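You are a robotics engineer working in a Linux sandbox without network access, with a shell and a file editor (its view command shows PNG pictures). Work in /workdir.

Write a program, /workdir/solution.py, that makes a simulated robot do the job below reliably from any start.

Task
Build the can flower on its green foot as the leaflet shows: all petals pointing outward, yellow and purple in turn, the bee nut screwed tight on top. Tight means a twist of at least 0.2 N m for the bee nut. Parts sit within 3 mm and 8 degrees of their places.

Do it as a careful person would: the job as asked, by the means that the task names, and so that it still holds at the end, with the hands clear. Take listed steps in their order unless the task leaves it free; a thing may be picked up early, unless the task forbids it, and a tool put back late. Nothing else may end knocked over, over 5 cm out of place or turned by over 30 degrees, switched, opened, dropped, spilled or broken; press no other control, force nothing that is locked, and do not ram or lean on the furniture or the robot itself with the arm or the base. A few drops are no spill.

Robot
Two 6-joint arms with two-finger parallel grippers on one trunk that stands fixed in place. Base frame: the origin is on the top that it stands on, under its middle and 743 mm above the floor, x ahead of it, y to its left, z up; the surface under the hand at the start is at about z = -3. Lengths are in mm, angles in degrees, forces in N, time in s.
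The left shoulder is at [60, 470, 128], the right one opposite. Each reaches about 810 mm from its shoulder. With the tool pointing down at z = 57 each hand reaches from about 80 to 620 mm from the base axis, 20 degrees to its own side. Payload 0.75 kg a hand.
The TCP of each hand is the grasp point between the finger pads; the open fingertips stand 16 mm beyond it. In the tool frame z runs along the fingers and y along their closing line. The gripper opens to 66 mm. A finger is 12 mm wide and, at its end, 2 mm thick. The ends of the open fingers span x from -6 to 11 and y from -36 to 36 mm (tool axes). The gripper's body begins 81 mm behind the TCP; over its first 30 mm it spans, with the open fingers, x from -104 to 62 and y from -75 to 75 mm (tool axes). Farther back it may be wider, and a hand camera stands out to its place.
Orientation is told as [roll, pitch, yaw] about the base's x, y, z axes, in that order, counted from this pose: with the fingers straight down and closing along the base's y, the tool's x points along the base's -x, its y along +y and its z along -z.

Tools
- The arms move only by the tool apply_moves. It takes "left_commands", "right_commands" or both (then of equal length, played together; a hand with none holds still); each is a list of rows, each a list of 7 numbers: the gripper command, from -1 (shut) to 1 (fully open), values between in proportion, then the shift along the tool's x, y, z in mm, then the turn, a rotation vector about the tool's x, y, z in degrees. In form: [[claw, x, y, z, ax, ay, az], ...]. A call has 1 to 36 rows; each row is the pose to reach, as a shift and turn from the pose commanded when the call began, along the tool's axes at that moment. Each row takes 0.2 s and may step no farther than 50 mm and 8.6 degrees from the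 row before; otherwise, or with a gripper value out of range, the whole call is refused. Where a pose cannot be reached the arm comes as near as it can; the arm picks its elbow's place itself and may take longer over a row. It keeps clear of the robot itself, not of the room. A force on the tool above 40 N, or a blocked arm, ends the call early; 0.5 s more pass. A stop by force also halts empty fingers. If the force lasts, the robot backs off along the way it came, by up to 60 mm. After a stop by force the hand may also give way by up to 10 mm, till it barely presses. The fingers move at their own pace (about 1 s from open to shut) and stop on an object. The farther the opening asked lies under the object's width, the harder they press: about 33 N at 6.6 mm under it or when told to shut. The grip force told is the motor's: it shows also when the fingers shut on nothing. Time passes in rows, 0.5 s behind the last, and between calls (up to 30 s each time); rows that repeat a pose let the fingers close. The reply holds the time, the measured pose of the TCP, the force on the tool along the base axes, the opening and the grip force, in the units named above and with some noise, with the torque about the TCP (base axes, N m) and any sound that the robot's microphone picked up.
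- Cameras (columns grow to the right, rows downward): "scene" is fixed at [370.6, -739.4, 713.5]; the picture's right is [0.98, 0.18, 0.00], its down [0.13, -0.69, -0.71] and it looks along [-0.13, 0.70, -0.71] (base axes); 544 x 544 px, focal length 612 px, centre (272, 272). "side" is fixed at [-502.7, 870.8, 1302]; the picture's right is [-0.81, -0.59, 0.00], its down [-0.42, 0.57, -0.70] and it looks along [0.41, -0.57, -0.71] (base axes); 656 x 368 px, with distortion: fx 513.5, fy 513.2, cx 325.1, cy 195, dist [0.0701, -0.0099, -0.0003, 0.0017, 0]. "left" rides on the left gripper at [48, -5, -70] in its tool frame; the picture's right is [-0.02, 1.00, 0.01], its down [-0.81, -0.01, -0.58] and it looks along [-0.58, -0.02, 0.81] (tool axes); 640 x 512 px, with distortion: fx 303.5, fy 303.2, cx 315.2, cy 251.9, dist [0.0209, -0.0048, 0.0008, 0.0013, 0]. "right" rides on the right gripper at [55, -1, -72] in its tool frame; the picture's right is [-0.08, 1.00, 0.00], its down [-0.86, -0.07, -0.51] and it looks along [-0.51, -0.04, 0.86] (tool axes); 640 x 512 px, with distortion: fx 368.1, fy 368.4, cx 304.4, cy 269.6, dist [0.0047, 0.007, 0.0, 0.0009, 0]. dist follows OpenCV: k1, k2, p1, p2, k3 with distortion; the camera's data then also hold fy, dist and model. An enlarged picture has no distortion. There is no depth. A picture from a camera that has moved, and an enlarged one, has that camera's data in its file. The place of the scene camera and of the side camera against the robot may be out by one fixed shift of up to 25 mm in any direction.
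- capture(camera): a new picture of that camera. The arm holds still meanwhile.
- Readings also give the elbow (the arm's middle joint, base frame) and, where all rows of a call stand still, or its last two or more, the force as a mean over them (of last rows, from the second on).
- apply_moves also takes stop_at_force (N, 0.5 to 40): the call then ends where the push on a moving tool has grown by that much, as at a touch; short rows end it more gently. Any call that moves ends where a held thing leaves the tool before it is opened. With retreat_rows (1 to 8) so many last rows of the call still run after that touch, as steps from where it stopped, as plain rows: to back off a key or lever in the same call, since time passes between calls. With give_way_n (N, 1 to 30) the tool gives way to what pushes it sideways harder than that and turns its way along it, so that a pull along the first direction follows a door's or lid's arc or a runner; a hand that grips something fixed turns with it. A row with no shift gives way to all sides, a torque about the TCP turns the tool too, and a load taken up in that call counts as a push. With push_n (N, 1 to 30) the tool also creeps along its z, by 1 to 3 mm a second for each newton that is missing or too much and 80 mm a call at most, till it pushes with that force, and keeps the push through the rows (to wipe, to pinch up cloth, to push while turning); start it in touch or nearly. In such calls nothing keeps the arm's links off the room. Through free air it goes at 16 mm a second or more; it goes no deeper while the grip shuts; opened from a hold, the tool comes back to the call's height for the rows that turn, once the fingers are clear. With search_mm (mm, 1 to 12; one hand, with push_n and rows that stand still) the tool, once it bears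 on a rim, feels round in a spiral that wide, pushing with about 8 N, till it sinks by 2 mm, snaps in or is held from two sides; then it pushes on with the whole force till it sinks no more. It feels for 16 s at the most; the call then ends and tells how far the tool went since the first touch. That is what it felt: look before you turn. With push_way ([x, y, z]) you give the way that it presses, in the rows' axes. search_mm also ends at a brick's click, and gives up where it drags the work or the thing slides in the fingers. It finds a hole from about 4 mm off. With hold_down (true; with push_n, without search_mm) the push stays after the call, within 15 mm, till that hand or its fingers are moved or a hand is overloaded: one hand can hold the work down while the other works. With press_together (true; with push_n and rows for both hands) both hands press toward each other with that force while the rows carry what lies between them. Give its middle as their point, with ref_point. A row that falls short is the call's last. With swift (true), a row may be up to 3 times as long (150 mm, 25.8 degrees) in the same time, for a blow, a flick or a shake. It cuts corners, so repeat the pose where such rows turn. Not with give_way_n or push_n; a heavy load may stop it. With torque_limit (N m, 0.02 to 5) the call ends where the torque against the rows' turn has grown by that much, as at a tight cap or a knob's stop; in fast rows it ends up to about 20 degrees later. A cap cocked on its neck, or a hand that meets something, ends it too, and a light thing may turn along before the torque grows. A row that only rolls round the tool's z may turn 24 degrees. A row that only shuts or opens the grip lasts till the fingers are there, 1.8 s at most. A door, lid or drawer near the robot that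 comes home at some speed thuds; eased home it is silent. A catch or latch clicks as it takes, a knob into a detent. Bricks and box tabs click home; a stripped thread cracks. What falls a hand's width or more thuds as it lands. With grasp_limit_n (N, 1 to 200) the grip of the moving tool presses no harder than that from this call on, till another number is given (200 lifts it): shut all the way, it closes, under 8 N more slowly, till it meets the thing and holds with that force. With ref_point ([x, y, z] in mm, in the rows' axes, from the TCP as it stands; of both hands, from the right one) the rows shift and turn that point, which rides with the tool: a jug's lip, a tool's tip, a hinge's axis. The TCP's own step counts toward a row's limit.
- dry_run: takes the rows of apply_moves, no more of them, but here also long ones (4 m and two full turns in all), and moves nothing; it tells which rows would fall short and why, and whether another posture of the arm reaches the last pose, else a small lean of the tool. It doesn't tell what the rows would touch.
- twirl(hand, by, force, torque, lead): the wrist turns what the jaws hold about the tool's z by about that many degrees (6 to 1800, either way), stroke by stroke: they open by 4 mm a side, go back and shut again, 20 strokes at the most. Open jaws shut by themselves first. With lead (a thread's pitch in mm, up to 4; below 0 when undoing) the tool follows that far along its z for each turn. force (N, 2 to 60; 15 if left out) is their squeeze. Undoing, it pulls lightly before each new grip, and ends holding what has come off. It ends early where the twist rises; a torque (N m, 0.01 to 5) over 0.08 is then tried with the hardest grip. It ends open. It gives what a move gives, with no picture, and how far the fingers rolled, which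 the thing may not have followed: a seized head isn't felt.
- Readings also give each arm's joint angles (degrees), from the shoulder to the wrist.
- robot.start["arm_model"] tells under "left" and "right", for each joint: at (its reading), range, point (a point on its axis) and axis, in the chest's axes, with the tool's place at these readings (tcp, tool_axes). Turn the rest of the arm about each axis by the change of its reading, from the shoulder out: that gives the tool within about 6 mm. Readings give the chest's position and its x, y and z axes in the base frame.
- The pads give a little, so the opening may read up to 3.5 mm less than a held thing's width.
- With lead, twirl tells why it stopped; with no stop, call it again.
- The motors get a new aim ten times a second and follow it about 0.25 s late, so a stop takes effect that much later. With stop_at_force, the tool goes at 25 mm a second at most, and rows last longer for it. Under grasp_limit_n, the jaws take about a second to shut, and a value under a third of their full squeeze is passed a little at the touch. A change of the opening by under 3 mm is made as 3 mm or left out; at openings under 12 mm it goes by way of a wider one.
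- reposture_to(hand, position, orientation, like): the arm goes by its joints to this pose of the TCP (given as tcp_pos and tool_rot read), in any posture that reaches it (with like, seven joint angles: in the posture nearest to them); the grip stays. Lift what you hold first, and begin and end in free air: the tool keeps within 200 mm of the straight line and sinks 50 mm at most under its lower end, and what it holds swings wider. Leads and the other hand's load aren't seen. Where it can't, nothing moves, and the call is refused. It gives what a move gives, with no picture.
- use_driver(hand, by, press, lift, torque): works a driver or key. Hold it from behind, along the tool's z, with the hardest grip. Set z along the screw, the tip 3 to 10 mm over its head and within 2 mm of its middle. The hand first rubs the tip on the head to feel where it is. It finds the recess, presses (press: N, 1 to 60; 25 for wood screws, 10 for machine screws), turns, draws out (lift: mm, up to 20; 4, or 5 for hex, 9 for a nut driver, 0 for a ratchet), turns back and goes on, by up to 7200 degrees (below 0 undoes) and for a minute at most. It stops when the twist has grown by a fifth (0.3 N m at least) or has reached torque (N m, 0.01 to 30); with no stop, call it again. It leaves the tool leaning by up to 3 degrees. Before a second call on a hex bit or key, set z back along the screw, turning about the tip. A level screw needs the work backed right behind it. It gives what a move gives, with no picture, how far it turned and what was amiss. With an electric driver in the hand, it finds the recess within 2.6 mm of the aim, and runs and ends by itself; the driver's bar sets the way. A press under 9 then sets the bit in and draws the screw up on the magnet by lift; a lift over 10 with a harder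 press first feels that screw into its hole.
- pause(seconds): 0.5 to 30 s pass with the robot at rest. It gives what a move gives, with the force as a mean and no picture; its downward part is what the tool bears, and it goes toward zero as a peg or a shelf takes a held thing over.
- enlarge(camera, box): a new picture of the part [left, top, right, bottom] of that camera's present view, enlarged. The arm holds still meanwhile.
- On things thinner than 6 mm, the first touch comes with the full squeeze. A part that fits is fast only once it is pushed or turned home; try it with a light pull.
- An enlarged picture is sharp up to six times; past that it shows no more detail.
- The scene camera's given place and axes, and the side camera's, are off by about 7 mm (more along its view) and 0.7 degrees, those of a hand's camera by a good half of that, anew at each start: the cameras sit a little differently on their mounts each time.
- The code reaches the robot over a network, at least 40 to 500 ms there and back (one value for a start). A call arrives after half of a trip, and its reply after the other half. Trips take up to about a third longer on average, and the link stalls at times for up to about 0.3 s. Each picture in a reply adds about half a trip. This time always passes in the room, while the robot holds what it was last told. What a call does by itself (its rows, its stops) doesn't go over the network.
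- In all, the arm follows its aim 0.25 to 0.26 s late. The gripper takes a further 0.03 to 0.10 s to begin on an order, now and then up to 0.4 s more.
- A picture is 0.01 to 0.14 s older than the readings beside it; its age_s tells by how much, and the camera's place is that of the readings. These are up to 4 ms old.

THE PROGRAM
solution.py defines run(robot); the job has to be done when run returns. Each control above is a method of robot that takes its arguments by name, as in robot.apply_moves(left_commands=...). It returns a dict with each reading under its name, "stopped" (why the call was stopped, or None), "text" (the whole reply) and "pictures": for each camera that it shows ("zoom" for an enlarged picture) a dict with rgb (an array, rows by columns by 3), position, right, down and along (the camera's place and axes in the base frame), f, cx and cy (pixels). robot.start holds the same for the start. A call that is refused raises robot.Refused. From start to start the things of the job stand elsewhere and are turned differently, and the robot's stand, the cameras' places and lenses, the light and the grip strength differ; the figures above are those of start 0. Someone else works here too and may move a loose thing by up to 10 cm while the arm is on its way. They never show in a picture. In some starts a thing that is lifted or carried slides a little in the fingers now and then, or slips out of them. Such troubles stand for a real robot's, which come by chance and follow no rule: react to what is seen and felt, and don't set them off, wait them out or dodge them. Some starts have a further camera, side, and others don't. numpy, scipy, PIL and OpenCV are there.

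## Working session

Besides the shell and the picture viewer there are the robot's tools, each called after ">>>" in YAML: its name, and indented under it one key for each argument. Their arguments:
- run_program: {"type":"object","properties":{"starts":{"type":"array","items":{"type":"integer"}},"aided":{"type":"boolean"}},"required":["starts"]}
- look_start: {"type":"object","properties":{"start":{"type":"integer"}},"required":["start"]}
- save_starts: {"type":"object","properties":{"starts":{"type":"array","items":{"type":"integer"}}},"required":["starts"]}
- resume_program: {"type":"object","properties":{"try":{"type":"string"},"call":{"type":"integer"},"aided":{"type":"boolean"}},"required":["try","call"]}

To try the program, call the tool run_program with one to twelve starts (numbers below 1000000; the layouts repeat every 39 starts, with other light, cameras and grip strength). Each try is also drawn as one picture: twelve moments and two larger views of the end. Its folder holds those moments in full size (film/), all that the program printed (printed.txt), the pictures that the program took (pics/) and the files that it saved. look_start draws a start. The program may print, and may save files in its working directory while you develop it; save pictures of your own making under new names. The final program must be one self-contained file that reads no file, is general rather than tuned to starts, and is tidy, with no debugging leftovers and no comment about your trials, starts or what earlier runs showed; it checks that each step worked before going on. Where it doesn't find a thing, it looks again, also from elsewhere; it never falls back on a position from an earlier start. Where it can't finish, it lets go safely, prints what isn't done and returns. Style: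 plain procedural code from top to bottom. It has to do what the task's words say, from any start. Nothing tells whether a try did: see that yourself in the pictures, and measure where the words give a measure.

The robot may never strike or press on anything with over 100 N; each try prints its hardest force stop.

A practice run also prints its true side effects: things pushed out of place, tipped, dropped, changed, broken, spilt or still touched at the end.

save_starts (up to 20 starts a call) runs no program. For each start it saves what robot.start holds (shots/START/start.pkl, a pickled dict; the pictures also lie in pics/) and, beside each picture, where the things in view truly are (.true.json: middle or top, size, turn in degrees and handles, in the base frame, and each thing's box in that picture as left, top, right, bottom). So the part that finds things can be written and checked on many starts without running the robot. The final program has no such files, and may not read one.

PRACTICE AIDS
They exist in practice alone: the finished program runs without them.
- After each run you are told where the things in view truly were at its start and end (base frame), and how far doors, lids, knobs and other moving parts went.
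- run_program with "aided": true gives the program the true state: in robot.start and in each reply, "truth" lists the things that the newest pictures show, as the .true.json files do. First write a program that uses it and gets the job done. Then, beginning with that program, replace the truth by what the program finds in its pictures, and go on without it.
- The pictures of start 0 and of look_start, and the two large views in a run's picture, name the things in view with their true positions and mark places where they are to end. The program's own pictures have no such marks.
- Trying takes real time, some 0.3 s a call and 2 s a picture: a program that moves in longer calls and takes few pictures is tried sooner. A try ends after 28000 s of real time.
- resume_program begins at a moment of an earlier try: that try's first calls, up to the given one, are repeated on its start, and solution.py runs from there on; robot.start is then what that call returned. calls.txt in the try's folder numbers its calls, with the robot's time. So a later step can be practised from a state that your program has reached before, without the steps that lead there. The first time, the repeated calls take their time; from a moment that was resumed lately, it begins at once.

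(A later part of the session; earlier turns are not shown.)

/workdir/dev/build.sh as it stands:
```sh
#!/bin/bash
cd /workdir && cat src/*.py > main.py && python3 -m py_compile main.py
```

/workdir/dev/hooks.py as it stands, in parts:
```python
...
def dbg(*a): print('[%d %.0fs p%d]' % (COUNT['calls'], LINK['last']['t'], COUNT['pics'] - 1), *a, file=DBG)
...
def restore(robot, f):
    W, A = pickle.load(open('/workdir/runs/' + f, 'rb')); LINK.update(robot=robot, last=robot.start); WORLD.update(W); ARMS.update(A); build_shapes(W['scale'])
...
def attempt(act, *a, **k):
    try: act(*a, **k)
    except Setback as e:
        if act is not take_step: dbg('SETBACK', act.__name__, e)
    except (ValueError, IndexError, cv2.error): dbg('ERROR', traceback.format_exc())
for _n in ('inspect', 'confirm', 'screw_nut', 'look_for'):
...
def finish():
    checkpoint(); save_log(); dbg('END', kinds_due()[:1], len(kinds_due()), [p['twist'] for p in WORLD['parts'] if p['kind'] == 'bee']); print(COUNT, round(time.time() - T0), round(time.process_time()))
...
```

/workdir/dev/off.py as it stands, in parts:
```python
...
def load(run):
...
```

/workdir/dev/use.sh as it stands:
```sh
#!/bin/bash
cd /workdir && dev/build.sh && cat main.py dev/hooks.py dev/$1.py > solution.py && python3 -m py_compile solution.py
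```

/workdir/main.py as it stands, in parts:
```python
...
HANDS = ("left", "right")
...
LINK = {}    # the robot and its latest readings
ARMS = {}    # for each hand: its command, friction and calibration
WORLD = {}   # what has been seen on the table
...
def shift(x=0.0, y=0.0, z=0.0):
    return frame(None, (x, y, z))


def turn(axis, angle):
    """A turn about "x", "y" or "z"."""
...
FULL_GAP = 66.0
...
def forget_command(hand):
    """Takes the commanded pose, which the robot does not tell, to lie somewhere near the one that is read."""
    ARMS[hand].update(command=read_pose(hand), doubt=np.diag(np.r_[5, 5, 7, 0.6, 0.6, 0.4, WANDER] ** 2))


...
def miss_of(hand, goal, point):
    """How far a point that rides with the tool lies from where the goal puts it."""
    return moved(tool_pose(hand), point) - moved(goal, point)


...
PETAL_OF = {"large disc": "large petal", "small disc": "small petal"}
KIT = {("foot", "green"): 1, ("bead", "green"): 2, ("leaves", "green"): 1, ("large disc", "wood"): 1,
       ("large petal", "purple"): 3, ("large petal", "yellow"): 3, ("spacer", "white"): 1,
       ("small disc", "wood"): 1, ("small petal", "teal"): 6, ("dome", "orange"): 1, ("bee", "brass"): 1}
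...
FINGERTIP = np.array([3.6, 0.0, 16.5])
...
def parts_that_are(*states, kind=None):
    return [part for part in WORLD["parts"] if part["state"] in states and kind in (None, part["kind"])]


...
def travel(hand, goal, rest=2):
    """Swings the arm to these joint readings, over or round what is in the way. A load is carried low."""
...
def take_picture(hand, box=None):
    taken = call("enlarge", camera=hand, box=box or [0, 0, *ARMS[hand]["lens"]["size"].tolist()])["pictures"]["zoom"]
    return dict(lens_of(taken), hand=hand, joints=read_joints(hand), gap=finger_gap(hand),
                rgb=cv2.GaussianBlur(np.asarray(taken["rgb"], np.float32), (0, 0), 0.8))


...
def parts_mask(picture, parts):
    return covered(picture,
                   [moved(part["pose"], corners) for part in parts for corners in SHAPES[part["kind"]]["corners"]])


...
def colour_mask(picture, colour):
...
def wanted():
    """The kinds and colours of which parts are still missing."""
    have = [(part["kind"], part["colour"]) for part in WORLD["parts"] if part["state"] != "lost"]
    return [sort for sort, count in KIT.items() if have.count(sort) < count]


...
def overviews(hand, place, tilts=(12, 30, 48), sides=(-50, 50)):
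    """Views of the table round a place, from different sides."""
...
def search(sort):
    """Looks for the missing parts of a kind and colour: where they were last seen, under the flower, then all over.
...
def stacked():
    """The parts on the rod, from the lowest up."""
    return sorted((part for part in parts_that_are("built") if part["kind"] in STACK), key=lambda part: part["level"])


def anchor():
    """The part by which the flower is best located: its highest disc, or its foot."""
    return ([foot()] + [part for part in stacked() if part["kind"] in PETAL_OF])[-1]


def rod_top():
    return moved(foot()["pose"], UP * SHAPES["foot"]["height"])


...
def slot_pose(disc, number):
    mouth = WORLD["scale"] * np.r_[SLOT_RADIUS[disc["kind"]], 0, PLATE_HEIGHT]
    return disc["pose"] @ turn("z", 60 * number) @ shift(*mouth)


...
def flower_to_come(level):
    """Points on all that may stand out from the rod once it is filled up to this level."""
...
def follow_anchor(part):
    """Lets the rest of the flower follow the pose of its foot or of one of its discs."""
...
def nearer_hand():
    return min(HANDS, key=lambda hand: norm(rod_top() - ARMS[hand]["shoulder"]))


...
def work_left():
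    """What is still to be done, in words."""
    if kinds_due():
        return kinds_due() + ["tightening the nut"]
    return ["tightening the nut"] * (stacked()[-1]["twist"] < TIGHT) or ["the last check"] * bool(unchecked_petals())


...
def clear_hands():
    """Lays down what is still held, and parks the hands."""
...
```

View /workdir/view/a.png

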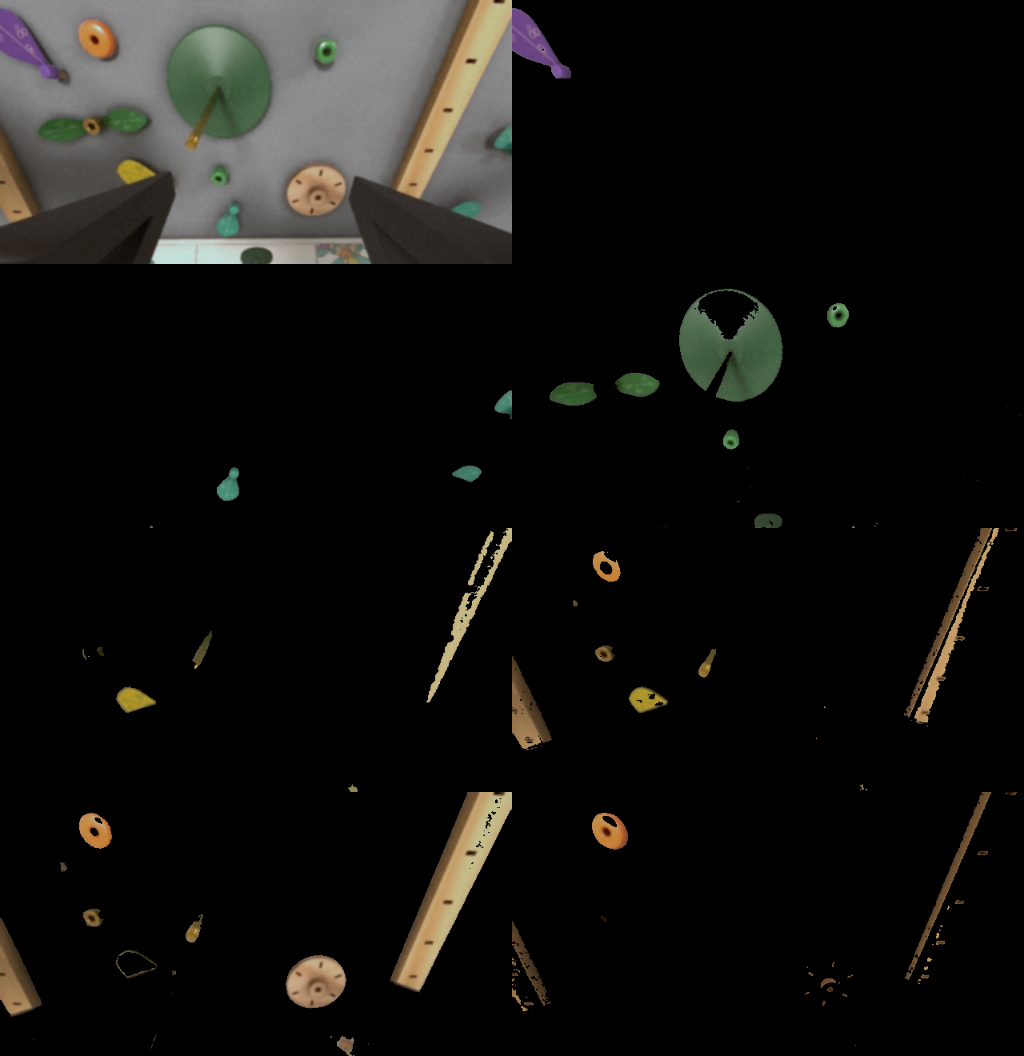

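>>> save_starts:
  starts: [2000,2001,2002,2003,2004,2005,2006,2007,2008,2009,2010,2011,2012,2013,2014,2015,2016,2017,2018,2019]

```text
shots/2000: start.pkl, pics/000_scene.true.json, pics/000_right.true.json, pics/000_left.true.json, pics/000_side.true.json
shots/2001: start.pkl, pics/000_scene.true.json, pics/000_right.true.json, pics/000_left.true.json, pics/000_side.true.json
shots/2002: start.pkl, pics/000_scene.true.json, pics/000_right.true.json, pics/000_left.true.json, pics/000_side.true.json
shots/2003: start.pkl, pics/000_scene.true.json, pics/000_right.true.json, pics/000_left.true.json, pics/000_side.true.json
shots/2004: start.pkl, pics/000_scene.true.json, pics/000_right.true.json, pics/000_left.true.json, pics/000_side.true.json
shots/2005: start.pkl, pics/000_scene.true.json, pics/000_right.true.json, pics/000_left.true.json, pics/000_side.true.json
shots/2006: start.pkl, pics/000_scene.true.json, pics/000_right.true.json, pics/000_left.true.json, pics/000_side.true.json
shots/2007: start.pkl, pics/000_scene.true.json, pics/000_right.true.json, pics/000_left.true.json, pics/000_side.true.json
shots/2008: start.pkl, pics/000_scene.true.json, pics/000_right.true.json, pics/000_left.true.json, pics/000_side.true.json
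shots/2009: start.pkl, pics/000_scene.true.json, pics/000_right.true.json, pics/000_left.true.json, pics/000_side.true.json
shots/2010: start.pkl, pics/000_scene.true.json, pics/000_right.true.json, pics/000_left.true.json, pics/000_side.true.json
shots/2011: start.pkl, pics/000_scene.true.json, pics/000_right.true.json, pics/000_left.true.json, pics/000_side.true.json
shots/2012: start.pkl, pics/000_scene.true.json, pics/000_right.true.json, pics/000_left.true.json, pics/000_side.true.json
shots/2013: start.pkl, pics/000_scene.true.json, pics/000_right.true.json, pics/000_left.true.json, pics/000_side.true.json
shots/2014: start.pkl, pics/000_scene.true.json, pics/000_right.true.json, pics/000_left.true.json, pics/000_side.true.json
shots/2015: start.pkl, pics/000_scene.true.json, pics/000_right.true.json, pics/000_left.true.json, pics/000_side.true.json
shots/2016: start.pkl, pics/000_scene.true.json, pics/000_right.true.json, pics/000_left.true.json, pics/000_side.true.json
shots/2017: start.pkl, pics/000_scene.true.json, pics/000_right.true.json, pics/000_left.true.json, pics/000_side.true.json
shots/2018: start.pkl, pics/000_scene.true.json, pics/000_right.true.json, pics/000_left.true.json, pics/000_side.true.json
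shots/2019: start.pkl, pics/000_scene.true.json, pics/000_right.true.json, pics/000_left.true.json, pics/000_side.true.json
```

```bash
cd /workdir && python3 - 2>/dev/null <<'E'
import cv2,glob,numpy as np
R=[]
for d in sorted(glob.glob('shots/*')):
    for h in ('left','right'):
        im=cv2.imread(f'{d}/pics/000_{h}.png')
        if im is None: continue
        m=np.median(im[:150].reshape(-1,3),0)[::-1]; g=im[:200].astype(np.float32).mean(2)
        n=np.median(np.abs(g-cv2.GaussianBlur(g,(0,0),2)))
        a,b=[np.percentile(np.abs(cv2.Sobel(cv2.GaussianBlur(g,(0,0),s),-1,1,0)),99.7) for s in (.3,2)]
        R.append((d[6:]+h[0],1-m.min()/m.max(),m.mean(),n,a/b))
for i,name in enumerate(('cast','bright','noise','sharp'),1):
    S=sorted(R,key=lambda r:r[i]); print(name,' '.join('%s:%.2f'%(r[0],r[i]) for r in S[:4]+S[-4:]))
E
cat >> dev/hooks.py <<'E'
_follow0 = follow
def follow(hand, path, rest=1, free=True, **k):
    _follow0(hand, path, rest, free, **k)
    f = sys._getframe(1)
    if f.f_code.co_name == 'shove_foot': dbg('    shove', f.f_locals['distance'], miss_of(hand, f.f_locals['goal'], FINGERTIP).round(1), f.f_locals['way'].round(2), LINK['last'][hand + '_ft_force'])
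E
sed -i 's/except (ValueError, IndexError, cv2.error)/except (ValueError, LookupError, cv2.error)/' dev/hooks.py; dev/use.sh full && echo ok
```

```text
cast 2000r:0.01 2008l:0.02 2004r:0.02 2001r:0.02 37l:0.20 2003r:0.20 37r:0.23 2013l:0.27
bright 37l:105.00 11r:110.33 11l:114.67 2019r:120.00 24r:207.00 2006l:207.33 32r:210.67 26r:230.00
noise 2001l:0.54 39l:0.56 2000l:0.57 11l:0.58 14r:1.82 2005r:1.83 36r:1.86 2017l:1.99
sharp 2008l:1.65 33l:1.68 12l:1.72 36l:1.81 2004r:2.79 2007r:2.85 2011l:2.86 21r:2.89
ok
```

>>> run_program:
  starts: [1003,1006,2013,2008,2017,2003,2006,2005]

```text
start 1003: the program ran to its end; ended at 1726 s after 1017 calls; force stops 0; side effects: none; picture: runs/056_start1003/film.png
truly, at the start (base frame, mm): flower foot middle [340.0, 56.0, 68.0], turned -96.0 degrees; long stem bead middle [432.0, 51.0, 4.0], turned 111.0 degrees; pair of leaves middle [381.0, -76.0, -1.0], turned -80.0 degrees; long stem bead middle [307.0, 149.0, 4.0], turned -136.0 degrees; large slotted disc middle [188.0, -117.0, 4.0], turned 24.0 degrees; spacer bead middle [248.0, 369.0, 0.0], turned -162.0 degrees; small slotted disc middle [454.0, 167.0, 4.0], turned 118.0 degrees; domed bead middle [306.0, -48.0, -1.0], turned 91.0 degrees; large petal middle [441.0, -35.0, -5.0], turned -98.0 degrees; large petal middle [315.0, -112.0, -5.0], turned -132.0 degrees; large petal middle [390.0, -317.0, -5.0], turned -78.0 degrees; large petal middle [572.0, -223.0, -5.0], turned -84.0 degrees; large petal middle [309.0, -229.0, 3.0], turned 151.0 degrees; large petal middle [475.0, -257.0, 3.0], turned -9.0 degrees; small petal middle [165.0, 267.0, 4.0], turned 172.0 degrees; small petal middle [240.0, 55.0, 4.0], turned 44.0 degrees
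truly, at the end (base frame, mm): flower foot middle [345.0, 58.0, 68.0], turned 180.0 degrees; long stem bead middle [345.0, 58.0, 22.0], turned 26.0 degrees; pair of leaves middle [345.0, 58.0, 38.0], turned 157.0 degrees; long stem bead middle [345.0, 59.0, 55.0], turned 157.0 degrees; large slotted disc middle [345.0, 58.0, 76.0], turned -23.0 degrees; spacer bead middle [345.0, 58.0, 94.0], turned 101.0 degrees; small slotted disc middle [345.0, 58.0, 111.0], turned 70.0 degrees; domed bead middle [345.0, 58.0, 128.0], turned 92.0 degrees; large petal middle [289.0, 82.0, 79.0], turned 157.0 degrees; large petal middle [296.0, 22.0, 79.0], turned -143.0 degrees; large petal middle [394.0, 94.0, 79.0], turned 37.0 degrees; large petal middle [338.0, 118.0, 79.0], turned 97.0 degrees; large petal middle [353.0, -2.0, 79.0], turned -83.0 degrees; large petal middle [401.0, 34.0, 79.0], turned -23.0 degrees; small petal middle [315.0, 93.0, 112.0], turned 130.0 degrees; small petal middle [375.0, 23.0, 112.0], turned -49.0 degrees
The flower is built; the wrist read 0.49 N m at the nut.
{'calls': 1017, 'pics': 361} 2627 147

start 1006: the program ran to its end; ended at 1499 s after 993 calls; force stops 0; side effects: none; picture: runs/056_start1006/film.png
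truly, at the start (base frame, mm): flower foot middle [342.0, 34.0, 72.0], turned 97.0 degrees; long stem bead middle [130.0, 18.0, 10.0], turned -23.0 degrees; pair of leaves middle [452.0, 17.0, 6.0], turned -85.0 degrees; long stem bead middle [232.0, 50.0, 10.0], turned 149.0 degrees; large slotted disc middle [343.0, -154.0, 10.0], turned 87.0 degrees; spacer bead middle [320.0, -43.0, 7.0], turned 141.0 degrees; small slotted disc middle [132.0, 113.0, 10.0], turned -180.0 degrees; domed bead middle [128.0, -42.0, 6.0], turned 109.0 degrees; large petal middle [253.0, -32.0, 2.0], turned 68.0 degrees; large petal middle [452.0, -108.0, 2.0], turned 100.0 degrees; large petal middle [335.0, -315.0, 19.0], turned -80.0 degrees; large petal middle [437.0, -313.0, 2.0], turned -160.0 degrees; large petal middle [123.0, -194.0, 2.0], turned 171.0 degrees; large petal middle [571.0, -262.0, 2.0], turned 50.0 degrees; small petal middle [244.0, 106.0, 10.0], turned 153.0 degrees; small petal middle [406.0, 158.0, 10.0], turned -60.0 degrees
truly, at the end (base frame, mm): flower foot middle [345.0, 32.0, 72.0], turned 78.0 degrees; long stem bead middle [345.0, 33.0, 59.0], turned 119.0 degrees; pair of leaves middle [345.0, 32.0, 43.0], turned -169.0 degrees; long stem bead middle [345.0, 32.0, 27.0], turned 135.0 degrees; large slotted disc middle [345.0, 33.0, 80.0], turned -106.0 degrees; spacer bead middle [345.0, 32.0, 97.0], turned 139.0 degrees; small slotted disc middle [345.0, 32.0, 113.0], turned 45.0 degrees; domed bead middle [345.0, 32.0, 129.0], turned 43.0 degrees; large petal middle [385.0, -9.0, 82.0], turned -46.0 degrees; large petal middle [304.0, 74.0, 82.0], turned 134.0 degrees; large petal middle [289.0, 18.0, 82.0], turned -166.0 degrees;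 large petal middle [329.0, -23.0, 82.0], turned -105.0 degrees; large petal middle [361.0, 88.0, 82.0], turned 73.0 degrees; large petal middle [402.0, 47.0, 82.0], turned 14.0 degrees; small petal middle [376.0, 64.0, 114.0], turned 46.0 degrees; small petal middle [302.0, 44.0, 114.0], turned 165.0 degrees
The flower is built; the wrist read 0.41 N m at the nut.
{'calls': 993, 'pics': 346} 2279 155

start 2013: the program ran to its end; ended at 1163 s after 938 calls; force stops 0; side effects: none; picture: runs/056_start2013/film.png
truly, at the start (base frame, mm): flower foot middle [211.0, 85.0, 74.0], turned 47.0 degrees; long stem bead middle [340.0, 338.0, 11.0], turned -22.0 degrees; pair of leaves middle [453.0, 0.0, 6.0], turned 100.0 degrees; long stem bead middle [442.0, -157.0, 11.0], turned -177.0 degrees; large slotted disc middle [422.0, 355.0, 11.0], turned -144.0 degrees; spacer bead middle [111.0, -63.0, 7.0], turned 25.0 degrees; small slotted disc middle [322.0, -94.0, 11.0], turned 127.0 degrees; domed bead middle [446.0, 108.0, 6.0], turned 34.0 degrees; large petal middle [369.0, 29.0, 2.0], turned -63.0 degrees; large petal middle [182.0, -117.0, 2.0], turned -175.0 degrees; large petal middle [246.0, -263.0, 2.0], turned -69.0 degrees; large petal middle [328.0, -304.0, 2.0], turned 158.0 degrees; large petal middle [92.0, -110.0, 2.0], turned 122.0 degrees; large petal middle [593.0, -316.0, 2.0], turned -130.0 degrees; small petal middle [170.0, 248.0, 10.0], turned -162.0 degrees; small petal middle [358.0, 141.0, 10.0], turned 170.0 degrees
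truly, at the end (base frame, mm): flower foot middle [214.0, 83.0, 74.0], turned 23.0 degrees; long stem bead middle [214.0, 83.0, 28.0], turned -61.0 degrees; pair of leaves middle [214.0, 83.0, 45.0], turned -23.0 degrees; long stem bead middle [214.0, 83.0, 61.0], turned -138.0 degrees; large slotted disc middle [214.0, 83.0, 83.0], turned 157.0 degrees; spacer bead middle [214.0, 83.0, 100.0], turned 6.0 degrees; small slotted disc middle [214.0, 83.0, 118.0], turned -174.0 degrees; domed bead middle [214.0, 83.0, 134.0], turned 26.0 degrees; large petal middle [270.0, 60.0, 85.0], turned -23.0 degrees; large petal middle [262.0, 120.0, 85.0], turned 37.0 degrees; large petal middle [165.0, 47.0, 85.0], turned -143.0 degrees; large petal middle [158.0, 107.0, 85.0], turned 157.0 degrees; large petal middle [206.0, 143.0, 85.0], turned 97.0 degrees; large petal middle [221.0, 23.0, 85.0], turned -83.0 degrees; small petal middle [168.0, 79.0, 118.0], turned -174.0 degrees; small petal middle [195.0, 42.0, 118.0], turned -114.0 degrees
The flower is built; the wrist read 0.46 N m at the nut.
{'calls': 938, 'pics': 344} 1964 136

start 2008: the program ran to its end; ended at 1240 s after 940 calls; force stops 0; side effects: none; picture: runs/056_start2008/film.png
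truly, at the start (base frame, mm): flower foot middle [169.0, 148.0, 72.0], turned -91.0 degrees; long stem bead middle [429.0, 387.0, 10.0], turned 146.0 degrees; pair of leaves middle [312.0, 216.0, 5.0], turned -168.0 degrees; long stem bead middle [390.0, 14.0, 10.0], turned -179.0 degrees; large slotted disc middle [307.0, 5.0, 10.0], turned -178.0 degrees; spacer bead middle [466.0, 101.0, 6.0], turned 166.0 degrees; small slotted disc middle [159.0, 38.0, 10.0], turned 106.0 degrees; domed bead middle [505.0, -293.0, 5.0], turned -175.0 degrees; large petal middle [216.0, -312.0, 1.0], turned -120.0 degrees; large petal middle [380.0, -296.0, 1.0], turned -110.0 degrees; large petal middle [232.0, -182.0, 8.0], turned 4.0 degrees; large petal middle [163.0, -104.0, 1.0], turned 113.0 degrees; large petal middle [437.0, -81.0, 1.0], turned -64.0 degrees; large petal middle [367.0, -248.0, 13.0], turned -117.0 degrees; small petal middle [238.0, 365.0, 9.0], turned -26.0 degrees; small petal middle [434.0, 23.0, 9.0], turned 96.0 degrees
truly, at the end (base frame, mm): flower foot middle [168.0, 151.0, 72.0], turned -128.0 degrees; long stem bead middle [168.0, 151.0, 60.0], turned 118.0 degrees; pair of leaves middle [168.0, 151.0, 43.0], turned 143.0 degrees; long stem bead middle [168.0, 151.0, 27.0], turned 134.0 degrees; large slotted disc middle [168.0, 151.0, 81.0], turned 79.0 degrees; spacer bead middle [168.0, 151.0, 98.0], turned 124.0 degrees; small slotted disc middle [168.0, 151.0, 115.0], turned 50.0 degrees; domed bead middle [168.0, 151.0, 132.0], turned -124.0 degrees; large petal middle [122.0, 189.0, 83.0], turned 142.0 degrees; large petal middle [112.0, 131.0, 83.0], turned -160.0 degrees; large petal middle [156.0, 92.0, 83.0], turned -101.0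 degrees; large petal middle [213.0, 112.0, 84.0], turned -41.0 degrees; large petal middle [224.0, 171.0, 84.0], turned 21.0 degrees; large petal middle [180.0, 209.0, 83.0], turned 79.0 degrees; small petal middle [139.0, 116.0, 116.0], turned -130.0 degrees; small petal middle [213.0, 143.0, 116.0], turned -10.0 degrees
The flower is built; the wrist read 0.4 N m at the nut.
{'calls': 940, 'pics': 366} 2090 144

start 2017: the program ran to its end; ended at 1460 s after 979 calls; force stops 0; side effects: none; picture: runs/056_start2017/film.png
truly, at the start (base frame, mm): flower foot middle [340.0, 56.0, 68.0], turned -96.0 degrees; long stem bead middle [432.0, 51.0, 4.0], turned 111.0 degrees; pair of leaves middle [381.0, -76.0, -1.0], turned -80.0 degrees; long stem bead middle [307.0, 149.0, 4.0], turned -136.0 degrees; large slotted disc middle [188.0, -117.0, 4.0], turned 24.0 degrees; spacer bead middle [248.0, 369.0, 0.0], turned -162.0 degrees; small slotted disc middle [454.0, 167.0, 4.0], turned 118.0 degrees; domed bead middle [306.0, -48.0, -1.0], turned 91.0 degrees; large petal middle [441.0, -35.0, -5.0], turned -98.0 degrees; large petal middle [315.0, -112.0, -5.0], turned -132.0 degrees; large petal middle [390.0, -317.0, -5.0], turned -78.0 degrees; large petal middle [572.0, -223.0, -5.0], turned -84.0 degrees; large petal middle [309.0, -229.0, 3.0], turned 151.0 degrees; large petal middle [475.0, -257.0, 3.0], turned -9.0 degrees; small petal middle [165.0, 267.0, 4.0], turned 172.0 degrees; small petal middle [240.0, 55.0, 4.0], turned 44.0 degrees
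truly, at the end (base frame, mm): flower foot middle [341.0, 56.0, 68.0], turned -99.0 degrees; long stem bead middle [341.0, 56.0, 22.0], turned 92.0 degrees; pair of leaves middle [342.0, 56.0, 38.0], turned -152.0 degrees; long stem bead middle [341.0, 56.0, 55.0], turned -155.0 degrees; large slotted disc middle [341.0, 56.0, 76.0], turned 29.0 degrees; spacer bead middle [341.0, 56.0, 94.0], turned -172.0 degrees; small slotted disc middle [341.0, 56.0, 111.0], turned 116.0 degrees; domed bead middle [341.0, 56.0, 128.0], turned 103.0 degrees; large petal middle [340.0, -5.0, 79.0], turned -91.0 degrees; large petal middle [288.0, 26.0, 79.0], turned -151.0 degrees; large petal middle [394.0, 85.0, 79.0], turned 28.0 degrees; large petal middle [393.0, 25.0, 79.0], turned -31.0 degrees; large petal middle [289.0, 87.0, 79.0], turned 149.0 degrees; large petal middle [342.0, 117.0, 79.0], turned 89.0 degrees; small petal middle [295.0, 59.0, 112.0], turned 175.0 degrees; small petal middle [387.0, 53.0, 112.0], turned -3.0 degrees
The flower is built; the wrist read 0.43 N m at the nut.
{'calls': 979, 'pics': 343} 2232 143

start 2003: the program ran to its end; ended at 1128 s after 908 calls; force stops 0; side effects: none; picture: runs/056_start2003/film.png
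truly, at the start (base frame, mm): flower foot middle [274.0, 45.0, 62.0], turned -118.0 degrees; long stem bead middle [538.0, 307.0, 1.0], turned 87.0 degrees; pair of leaves middle [450.0, 73.0, -4.0], turned 5.0 degrees; long stem bead middle [150.0, -210.0, 1.0], turned -28.0 degrees; large slotted disc middle [354.0, -107.0, 1.0], turned -84.0 degrees; spacer bead middle [249.0, 156.0, -3.0], turned 146.0 degrees; small slotted disc middle [413.0, 188.0, 1.0], turned 71.0 degrees; domed bead middle [335.0, 149.0, -4.0], turned -143.0 degrees; large petal middle [112.0, -7.0, -7.0], turned -2.0 degrees; large petal middle [339.0, -253.0, -7.0], turned 178.0 degrees; large petal middle [399.0, 12.0, -7.0], turned -12.0 degrees; large petal middle [439.0, -68.0, -7.0], turned 149.0 degrees; large petal middle [142.0, -313.0, -7.0], turned -109.0 degrees; large petal middle [453.0, -265.0, -7.0], turned 24.0 degrees; small petal middle [136.0, 91.0, 1.0], turned 98.0 degrees; small petal middle [110.0, 299.0, 1.0], turned 45.0 degrees
truly, at the end (base frame, mm): flower foot middle [273.0, 43.0, 62.0], turned -124.0 degrees; long stem bead middle [273.0, 44.0, 49.0], turned 74.0 degrees; pair of leaves middle [273.0, 44.0, 33.0], turned -9.0 degrees; long stem bead middle [272.0, 44.0, 18.0], turned 171.0 degrees; large slotted disc middle [273.0, 44.0, 69.0], turned 50.0 degrees; spacer bead middle [273.0, 44.0, 86.0], turned 140.0 degrees; small slotted disc middle [273.0, 44.0, 103.0], turned -103.0 degrees; domed bead middle [273.0, 43.0, 118.0], turned -148.0 degrees; large petal middle [329.0, 34.0, 72.0], turned -9.0 degrees; large petal middle [216.0, 53.0, 72.0], turned 171.0 degrees; large petal middle [236.0, 0.0, 72.0], turned -130.0 degrees; large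 petal middle [310.0, 88.0, 72.0], turned 50.0 degrees; large petal middle [254.0, 98.0, 72.0], turned 109.0 degrees; large petal middle [293.0, -10.0, 72.0], turned -70.0 degrees; small petal middle [263.0, 1.0, 103.0], turned -103.0 degrees; small petal middle [282.0, 86.0, 103.0], turned 78.0 degrees
The flower is built; the wrist read 0.42 N m at the nut.
{'calls': 908, 'pics': 349} 1943 147

start 2006: the program ran to its end; ended at 1322 s after 1053 calls; force stops 0; side effects: none; picture: runs/056_start2006/film.png
truly, at the start (base frame, mm): flower foot middle [276.0, -6.0, 65.0], turned -86.0 degrees; long stem bead middle [280.0, 121.0, 4.0], turned 173.0 degrees; pair of leaves middle [392.0, 109.0, 0.0], turned 77.0 degrees; long stem bead middle [192.0, 397.0, 4.0], turned -49.0 degrees; large slotted disc middle [154.0, 113.0, 4.0], turned -88.0 degrees; spacer bead middle [266.0, -109.0, 1.0], turned 37.0 degrees; small slotted disc middle [349.0, 222.0, 4.0], turned -81.0 degrees; domed bead middle [60.0, 332.0, 0.0], turned -71.0 degrees; large petal middle [113.0, -276.0, -4.0], turned 170.0 degrees; large petal middle [93.0, -55.0, -4.0], turned -82.0 degrees; large petal middle [285.0, -228.0, -4.0], turned -5.0 degrees; large petal middle [371.0, -57.0, -4.0], turned 158.0 degrees; large petal middle [388.0, -188.0, 3.0], turned 91.0 degrees; large petal middle [516.0, -202.0, -4.0], turned 28.0 degrees; small petal middle [162.0, -82.0, 4.0], turned -99.0 degrees; small petal middle [243.0, 355.0, 4.0], turned -153.0 degrees
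truly, at the end (base frame, mm): flower foot middle [276.0, -4.0, 65.0], turned -99.0 degrees; long stem bead middle [276.0, -5.0, 21.0], turned -120.0 degrees; pair of leaves middle [276.0, -4.0, 37.0], turned -12.0 degrees; long stem bead middle [276.0, -4.0, 53.0], turned 4.0 degrees; large slotted disc middle [276.0, -4.0, 73.0], turned -131.0 degrees; spacer bead middle [276.0, -4.0, 90.0], turned 37.0 degrees; small slotted disc middle [277.0, -4.0, 106.0], turned 20.0 degrees; domed bead middle [277.0, -4.0, 122.0], turned 58.0 degrees; large petal middle [294.0, -59.0, 76.0], turned -73.0 degrees; large petal middle [239.0, -48.0, 76.0], turned -131.0 degrees; large petal middle [220.0, 7.0, 76.0], turned 169.0 degrees; large petal middle [258.0, 50.0, 76.0], turned 109.0 degrees; large petal middle [314.0, 40.0, 76.0], turned 49.0 degrees; large petal middle [333.0, -15.0, 76.0], turned -11.0 degrees; small petal middle [269.0, -48.0, 107.0], turned -100.0 degrees; small petal middle [243.0, 24.0, 107.0], turned 140.0 degrees
The flower is built; the wrist read 0.41 N m at the nut.
{'calls': 1053, 'pics': 483} 2166 178

start 2005: the program ran to its end; ended at 1465 s after 935 calls; force stops 0; side effects: none; picture: runs/056_start2005/film.png
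truly, at the start (base frame, mm): flower foot middle [308.0, 66.0, 67.0], turned 8.0 degrees; long stem bead middle [172.0, -9.0, 3.0], turned -124.0 degrees; pair of leaves middle [414.0, 60.0, -2.0], turned 39.0 degrees; long stem bead middle [301.0, -91.0, 3.0], turned -50.0 degrees; large slotted disc middle [187.0, 72.0, 3.0], turned 113.0 degrees; spacer bead middle [274.0, -130.0, -1.0], turned 167.0 degrees; small slotted disc middle [337.0, 203.0, 3.0], turned -2.0 degrees; domed bead middle [442.0, -118.0, -2.0], turned 2.0 degrees; large petal middle [115.0, -114.0, -6.0], turned 6.0 degrees; large petal middle [382.0, -51.0, -6.0], turned -40.0 degrees; large petal middle [490.0, -291.0, -6.0], turned -101.0 degrees; large petal middle [400.0, -217.0, 11.0], turned -85.0 degrees; large petal middle [275.0, -256.0, 6.0], turned 178.0 degrees; large petal middle [335.0, -318.0, -6.0], turned -122.0 degrees; small petal middle [304.0, 362.0, 2.0], turned -121.0 degrees; small petal middle [65.0, 201.0, 2.0], turned 172.0 degrees
truly, at the end (base frame, mm): flower foot middle [309.0, 66.0, 67.0], turned 5.0 degrees; long stem bead middle [309.0, 66.0, 20.0], turned -151.0 degrees; pair of leaves middle [309.0, 65.0, 37.0], turned 27.0 degrees; long stem bead middle [309.0, 65.0, 54.0], turned -84.0 degrees; large slotted disc middle [309.0, 65.0, 75.0], turned 84.0 degrees; spacer bead middle [309.0, 66.0, 93.0], turned 82.0 degrees; small slotted disc middle [310.0, 66.0, 110.0], turned -2.0 degrees; domed bead middle [309.0, 65.0, 127.0], turned 92.0 degrees; large petal middle [365.0, 91.0, 78.0], turned 25.0 degrees; large petal middle [359.0, 30.0, 78.0], turned -35.0 degrees; large petal middle [304.0, 5.0, 78.0], turned -95.0 degrees; large petal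 middle [254.0, 40.0, 78.0], turned -155.0 degrees; large petal middle [260.0, 101.0, 78.0], turned 145.0 degrees; large petal middle [314.0, 126.0, 78.0], turned 86.0 degrees; small petal middle [331.0, 24.0, 111.0], turned -65.0 degrees; small petal middle [263.0, 67.0, 111.0], turned 178.0 degrees
The flower is built; the wrist read 0.44 N m at the nut.
{'calls': 935, 'pics': 354} 2288 160
```

```bash
cd /workdir && ls -d runs/055* 2>/dev/null | head -3; cat > dev/w1.py <<'E'
import glob,re
def run(robot):
    try:
        s=os.getcwd().split('start')[1][:4]; s=s if s in ('1003','1006') else '1006'
        kind='small petal' if s=='1006' else 'large petal'
        for f in sorted(glob.glob(f'/workdir/runs/056_start{s}/state_*.pkl'),key=lambda f:-int(re.search(r'_(\d+)\.pkl',f).group(1))):
            W,A=pickle.load(open(f,'rb'))
            if sum(p['state']=='loose' and p['kind']==kind for p in W['parts'])==1: break
        restore(robot,f[14:])
        for h in HANDS: forget_command(h); ARMS[h].update(gap=FULL_GAP,load=None)
        yaws={'1006':{'leaves':-151,'large disc':-94,'small disc':-7},'1003':{'leaves':-149,'large disc':35}}[s]
        for p in WORLD['parts']:
            if p['state']!='built' or 'petal' in p['kind']: p.update(state='lost',failed=[])
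            elif p['kind'] in yaws: p['pose']=shift(*p['pose'][:3,3])@turn('z',yaws[p['kind']])
        h=nearer_hand(); far=[c for c in flower_to_come(len(stacked()))]; F=WORLD['fixed']; WORLD['fixed']=np.vstack([F,*far])
        travel(h,overviews(h,rod_top())[0]); w=take_picture(h); WORLD['fixed']=F
        for disc in [d for d in stacked() if d['kind'] in PETAL_OF]:
            k=PETAL_OF[disc['kind']]
            for n in range(6):
                m=parts_mask(w,[dict(kind=k,pose=slot_pose(disc,n))])
                sh={c:colour_mask(w,c)[m].mean() for kk,c in KIT if kk==k}; c=max(sh,key=sh.get); dbg(k,n,sh)
                L=[p for p in parts_that_are('lost',kind=k) if p['colour']==c]
                if L and sh[c]>(0.5 if disc is anchor() else 0): L[0].update(state='built',slot=n)
        follow_anchor(anchor())
        for p in parts_that_are('lost',kind=kind): p['pose']=shift(*{'1006':(313,95,5),'1003':(275,42,3)}[s])
        dbg(wanted()); _bf0(); clear_hands(); print(work_left())
    except Exception as e: print(repr(e)[:100]); DBG.write(traceback.format_exc())
    finally: finish()
_bf0=build_flower
E
dev/use.sh w1 && echo ok
```

```text
ok
```

>>> resume_program:
  try: "054_start1006"
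  call: 951

```text
start 1006: the program ran to its end; ended at 2091 s after 276 calls; force stops 0; side effects: none; picture: runs/057_start1006/film.png
truly, at the start (base frame, mm): flower foot middle [342.0, 34.0, 72.0], turned 97.0 degrees; long stem bead middle [130.0, 18.0, 10.0], turned -23.0 degrees; pair of leaves middle [452.0, 17.0, 6.0], turned -85.0 degrees; long stem bead middle [232.0, 50.0, 10.0], turned 149.0 degrees; large slotted disc middle [343.0, -154.0, 10.0], turned 87.0 degrees; spacer bead middle [320.0, -43.0, 7.0], turned 141.0 degrees; small slotted disc middle [132.0, 113.0, 10.0], turned -180.0 degrees; domed bead middle [128.0, -42.0, 6.0], turned 109.0 degrees; large petal middle [253.0, -32.0, 2.0], turned 68.0 degrees; large petal middle [452.0, -108.0, 2.0], turned 100.0 degrees; large petal middle [335.0, -315.0, 19.0], turned -80.0 degrees; large petal middle [437.0, -313.0, 2.0], turned -160.0 degrees; large petal middle [123.0, -194.0, 2.0], turned 171.0 degrees; large petal middle [571.0, -262.0, 2.0], turned 50.0 degrees; small petal middle [244.0, 106.0, 10.0], turned 153.0 degrees; small petal middle [406.0, 158.0, 10.0], turned -60.0 degrees
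truly, at the end (base frame, mm): flower foot middle [260.0, -38.0, 72.0], turned 63.0 degrees; long stem bead middle [260.0, -38.0, 59.0], turned -23.0 degrees; pair of leaves middle [260.0, -38.0, 43.0], turned 175.0 degrees; long stem bead middle [260.0, -38.0, 27.0], turned 122.0 degrees; large slotted disc middle [260.0, -38.0, 80.0], turned -129.0 degrees; spacer bead middle [260.0, -38.0, 97.0], turned 137.0 degrees; small slotted disc middle [260.0, -38.0, 113.0], turned -43.0 degrees; domed bead middle [260.0, -38.0, 129.0], turned 71.0 degrees; large petal middle [282.0, -92.0, 82.0], turned -68.0 degrees; large petal middle [239.0, 17.0, 82.0], turned 111.0 degrees; large petal middle [296.0, 9.0, 82.0], turned 53.0 degrees; large petal middle [224.0, -83.0, 82.0], turned -129.0 degrees; large petal middle [202.0, -29.0, 82.0], turned 172.0 degrees; large petal middle [318.0, -46.0, 82.0], turned -9.0 degrees; small petal middle [293.0, -67.0, 114.0], turned -43.0 degrees; small petal middle [303.0, -24.0, 114.0], turned 18.0 degrees
[]
{'calls': 276, 'pics': 73} 2644 51
```

```bash
cd /workdir && grep -E "shove|MOVE|SETBACK|ERROR|SEARCH|look_at small disc" runs/057_start1006/dbg.txt | cut -c1-135 | head -60
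```

```text
[4 1632s p1]   look_at small disc True ['0.90/0.62'] [ 0.4 -0.9  0.2] [ 0.2  0.5 -1.4]
[14 1636s p10] SEARCH ('small petal', 'teal') None calls 12
[14 1636s p10] MOVE foot green built [346.  32.  -6.] tilt 0 6.9 l az -174 lean -40 steps 1 
[16 1648s p11]   look_at small disc True ['0.91/0.60'] [ 0.1 -0.  -0.2] [ 0. -0. -0.]
[21 1658s p11]     shove 0.0 [2.  0.7 1.8] [-0.76 -0.65  0.  ] [12.2, -5.6, -6.8]
[22 1659s p11]     shove 6.0 [6.9 4.7 1. ] [-0.76 -0.65  0.  ] [11.3, 0.6, 0.1]
[23 1660s p11]     shove 12.0 [-12.4  -7.5  -0.5] [-0.76 -0.65  0.  ] [12.3, -4.6, -5.9]
[24 1663s p11] STEP-SETBACK the foot does not slide
[24 1663s p11] MOVE foot green built [325.  17.  -6.] tilt 0 4.5 l az -112 lean -31 steps 1 
[26 1670s p12]   look_at small disc True ['0.82/0.59'] [-1.4 -2.1  0.2] [-0.   0.1  6.1]
[29 1678s p12]     shove 0.0 [2.6 0.3 0.9] [-0.41 -0.91  0.  ] [-6.2, 9.0, 2.9]
[30 1679s p12]     shove 6.0 [6.9 4.3 0.4] [-0.41 -0.91  0.  ] [-5.3, 11.6, 3.1]
[31 1681s p12]     shove 12.0 [-6.1 -4.7  1.1] [-0.41 -0.91  0.  ] [-5.5, 10.8, 4.5]
[32 1682s p12]     shove 18.0 [-1.  -1.4  0.9] [-0.41 -0.91  0.  ] [-6.3, 10.8, 3.1]
[33 1683s p12]     shove 24.0 [ 2.9  3.7 -1.8] [-0.41 -0.91  0.  ] [-0.3, 9.3, 5.0]
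[34 1684s p12]     shove 30.0 [-5.9 -4.   0.4] [-0.41 -0.91  0.  ] [-5.2, 10.3, 3.5]
[35 1686s p12]     shove 36.0 [-0.9 -0.7  0.8] [-0.41 -0.91  0.  ] [-6.7, 10.8, 2.9]
[36 1687s p12]     shove 42.0 [ 4.2  2.1 -0.3] [-0.41 -0.91  0.  ] [-5.2, 12.5, 5.1]
[39 1694s p13]   look_at small disc True [None, '0.67/0.68'] [-8.8  4.3  0.5] [ 0.1 -0.1 -6.6]
[39 1694s p13] STEP-SETBACK the flower has been moved
[39 1694s p13] MOVE foot green built [302. -17.  -5.] tilt 0 2.1 l az -111 lean -31 steps 1 
[41 1699s p14]   look_at small disc True ['0.87/0.60'] [ 0.   0.1 -0.4] [-0.   0.1  0. ]
[44 1708s p14]     shove 0.0 [ 0.8 -0.6 -0.5] [-0.61 -0.79  0.  ] [-6.2, 7.7, 2.7]
[45 1709s p14]     shove 6.0 [5.8 2.1 2.2] [-0.61 -0.79  0.  ] [-0.4, 7.3, 2.2]
[46 1710s p14]     shove 12.0 [-7.1 -3.8  0.7] [-0.61 -0.79  0.  ] [3.6, 3.1, 3.9]
[47 1711s p14]     shove 18.0 [-2.  -0.4 -0.2] [-0.61 -0.79  0.  ] [1.6, 4.8, 2.2]
[48 1713s p14]     shove 24.0 [3.5 1.2 1.7] [-0.61 -0.79  0.  ] [-2.1, 9.5, 3.8]
[49 1714s p14]     shove 30.0 [8.7 3.6 0.3] [-0.61 -0.79  0.  ] [-2.0, 12.0, 3.6]
[50 1715s p14]     shove 36.0 [2.1 0.5 1. ] [-0.61 -0.79  0.  ] [-3.7, 11.1, 4.1]
[51 1716s p14]     shove 42.0 [-6.  -3.  -0.1] [-0.61 -0.79  0.  ] [3.2, 3.1, 3.9]
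[54 1723s p15]   look_at small disc True [None, '0.59/0.66'] [-6.6  7.8  0.3] [-0.1 -0.1  1.8]
[54 1723s p15] STEP-SETBACK the flower has been moved
[54 1723s p15] STEP-SETBACK there is no way to get a small petal to its place
[54 1723s p15] STEP-SETBACK there is no way to get a small petal to its place
[54 1723s p15] MOVE small petal teal loose [333.  89.   2.] tilt 91 1.8 l az 108 lean -134 steps 0 
[62 1740s p16] STEP-SETBACK the small petal is not held well
[64 1744s p16] STEP-SETBACK the small petal has slipped out of the fingers
[67 1753s p17]   look_at small disc True ['0.74/0.69'] [-0.2  4.2 -1.2] [-0.6 -0.2 -0.2]
[77 1762s p24] SEARCH ('small petal', 'teal') None calls 13
[77 1762s p24] MOVE small petal teal loose [331.  77.  -2.] tilt 90 5.7 l az -90 lean 55 steps 1 [150. 220.  76.]
[86 1781s p26] MOVE small petal teal held [331.  78.   1.] tilt 90 2.0 l az -89 lean 58 steps 1 [150. 220.  76.]
[100 1807s p30] MOVE small petal teal held [152. 225.  72.] tilt 40 0.0 r az -0 lean 0 steps 1 0
[103 1814s p31]   look_at small disc True ['0.87/0.59'] [0.7 0.6 0.2] [ 0.2 -0.   0.1]
[118 1832s p36]   look_at small disc True ['0.89/0.58'] [-0.4  0.2 -0.1] [-0.1  0.   0.3]
[128 1845s p41] MOVE dome orange loose [130. -43.  -5.] tilt 0 0.6 r az -45 lean -16 steps 1 
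[137 1858s p43] MOVE dome orange held [131. -38.  -5.] tilt 0 0.0 r az -45 lean -16 steps 1 
[139 1862s p44]   look_at small disc True ['0.86/0.51'] [0.6 0.3 0.1] [ 0.1 -0.1 -0.8]
[150 1876s p47] MOVE bee brass loose [ 228. -182.    2.] tilt 0 0.0 r az -150 lean -0 steps 1 
[152 1882s p48] MOVE bee brass loose [ 223. -189.   -3.] tilt 0 0.0 r az -180 lean -0 steps 1 
[161 1895s p50] MOVE bee brass held [ 223. -190.   -4.] tilt 0 0.0 r az -180 lean 1 steps 1 
[163 1899s p51]   look_at small disc True ['0.97/0.18'] [-0.6 -0.2 -0.4] [-0.3  0.7  0.5]
[179 1920s p53] STEP-SETBACK the arm does not settle
[179 1920s p53] MOVE bee brass held [ 223. -190.   -4.] tilt 0 0.0 r az -180 lean 2 steps 1 
[181 1922s p54]   look_at small disc True ['0.95/0.19'] [ 0.3 -0.2  0.2] [0.1 0.1 1.6]
[260 2067s p65]   look_at small disc True ['0.67/0.20', '0.68/0.20'] [-0.9 -0.4  0.6] [ 0.  -0.7 21. ]
[260 2067s p65] STEP-SETBACK the flower has been moved
[262 2070s p66]   look_at small disc True ['0.99/0.21'] [ 0.2 -0.  -0.2] [-0.3 -0.3 -0. ]
```

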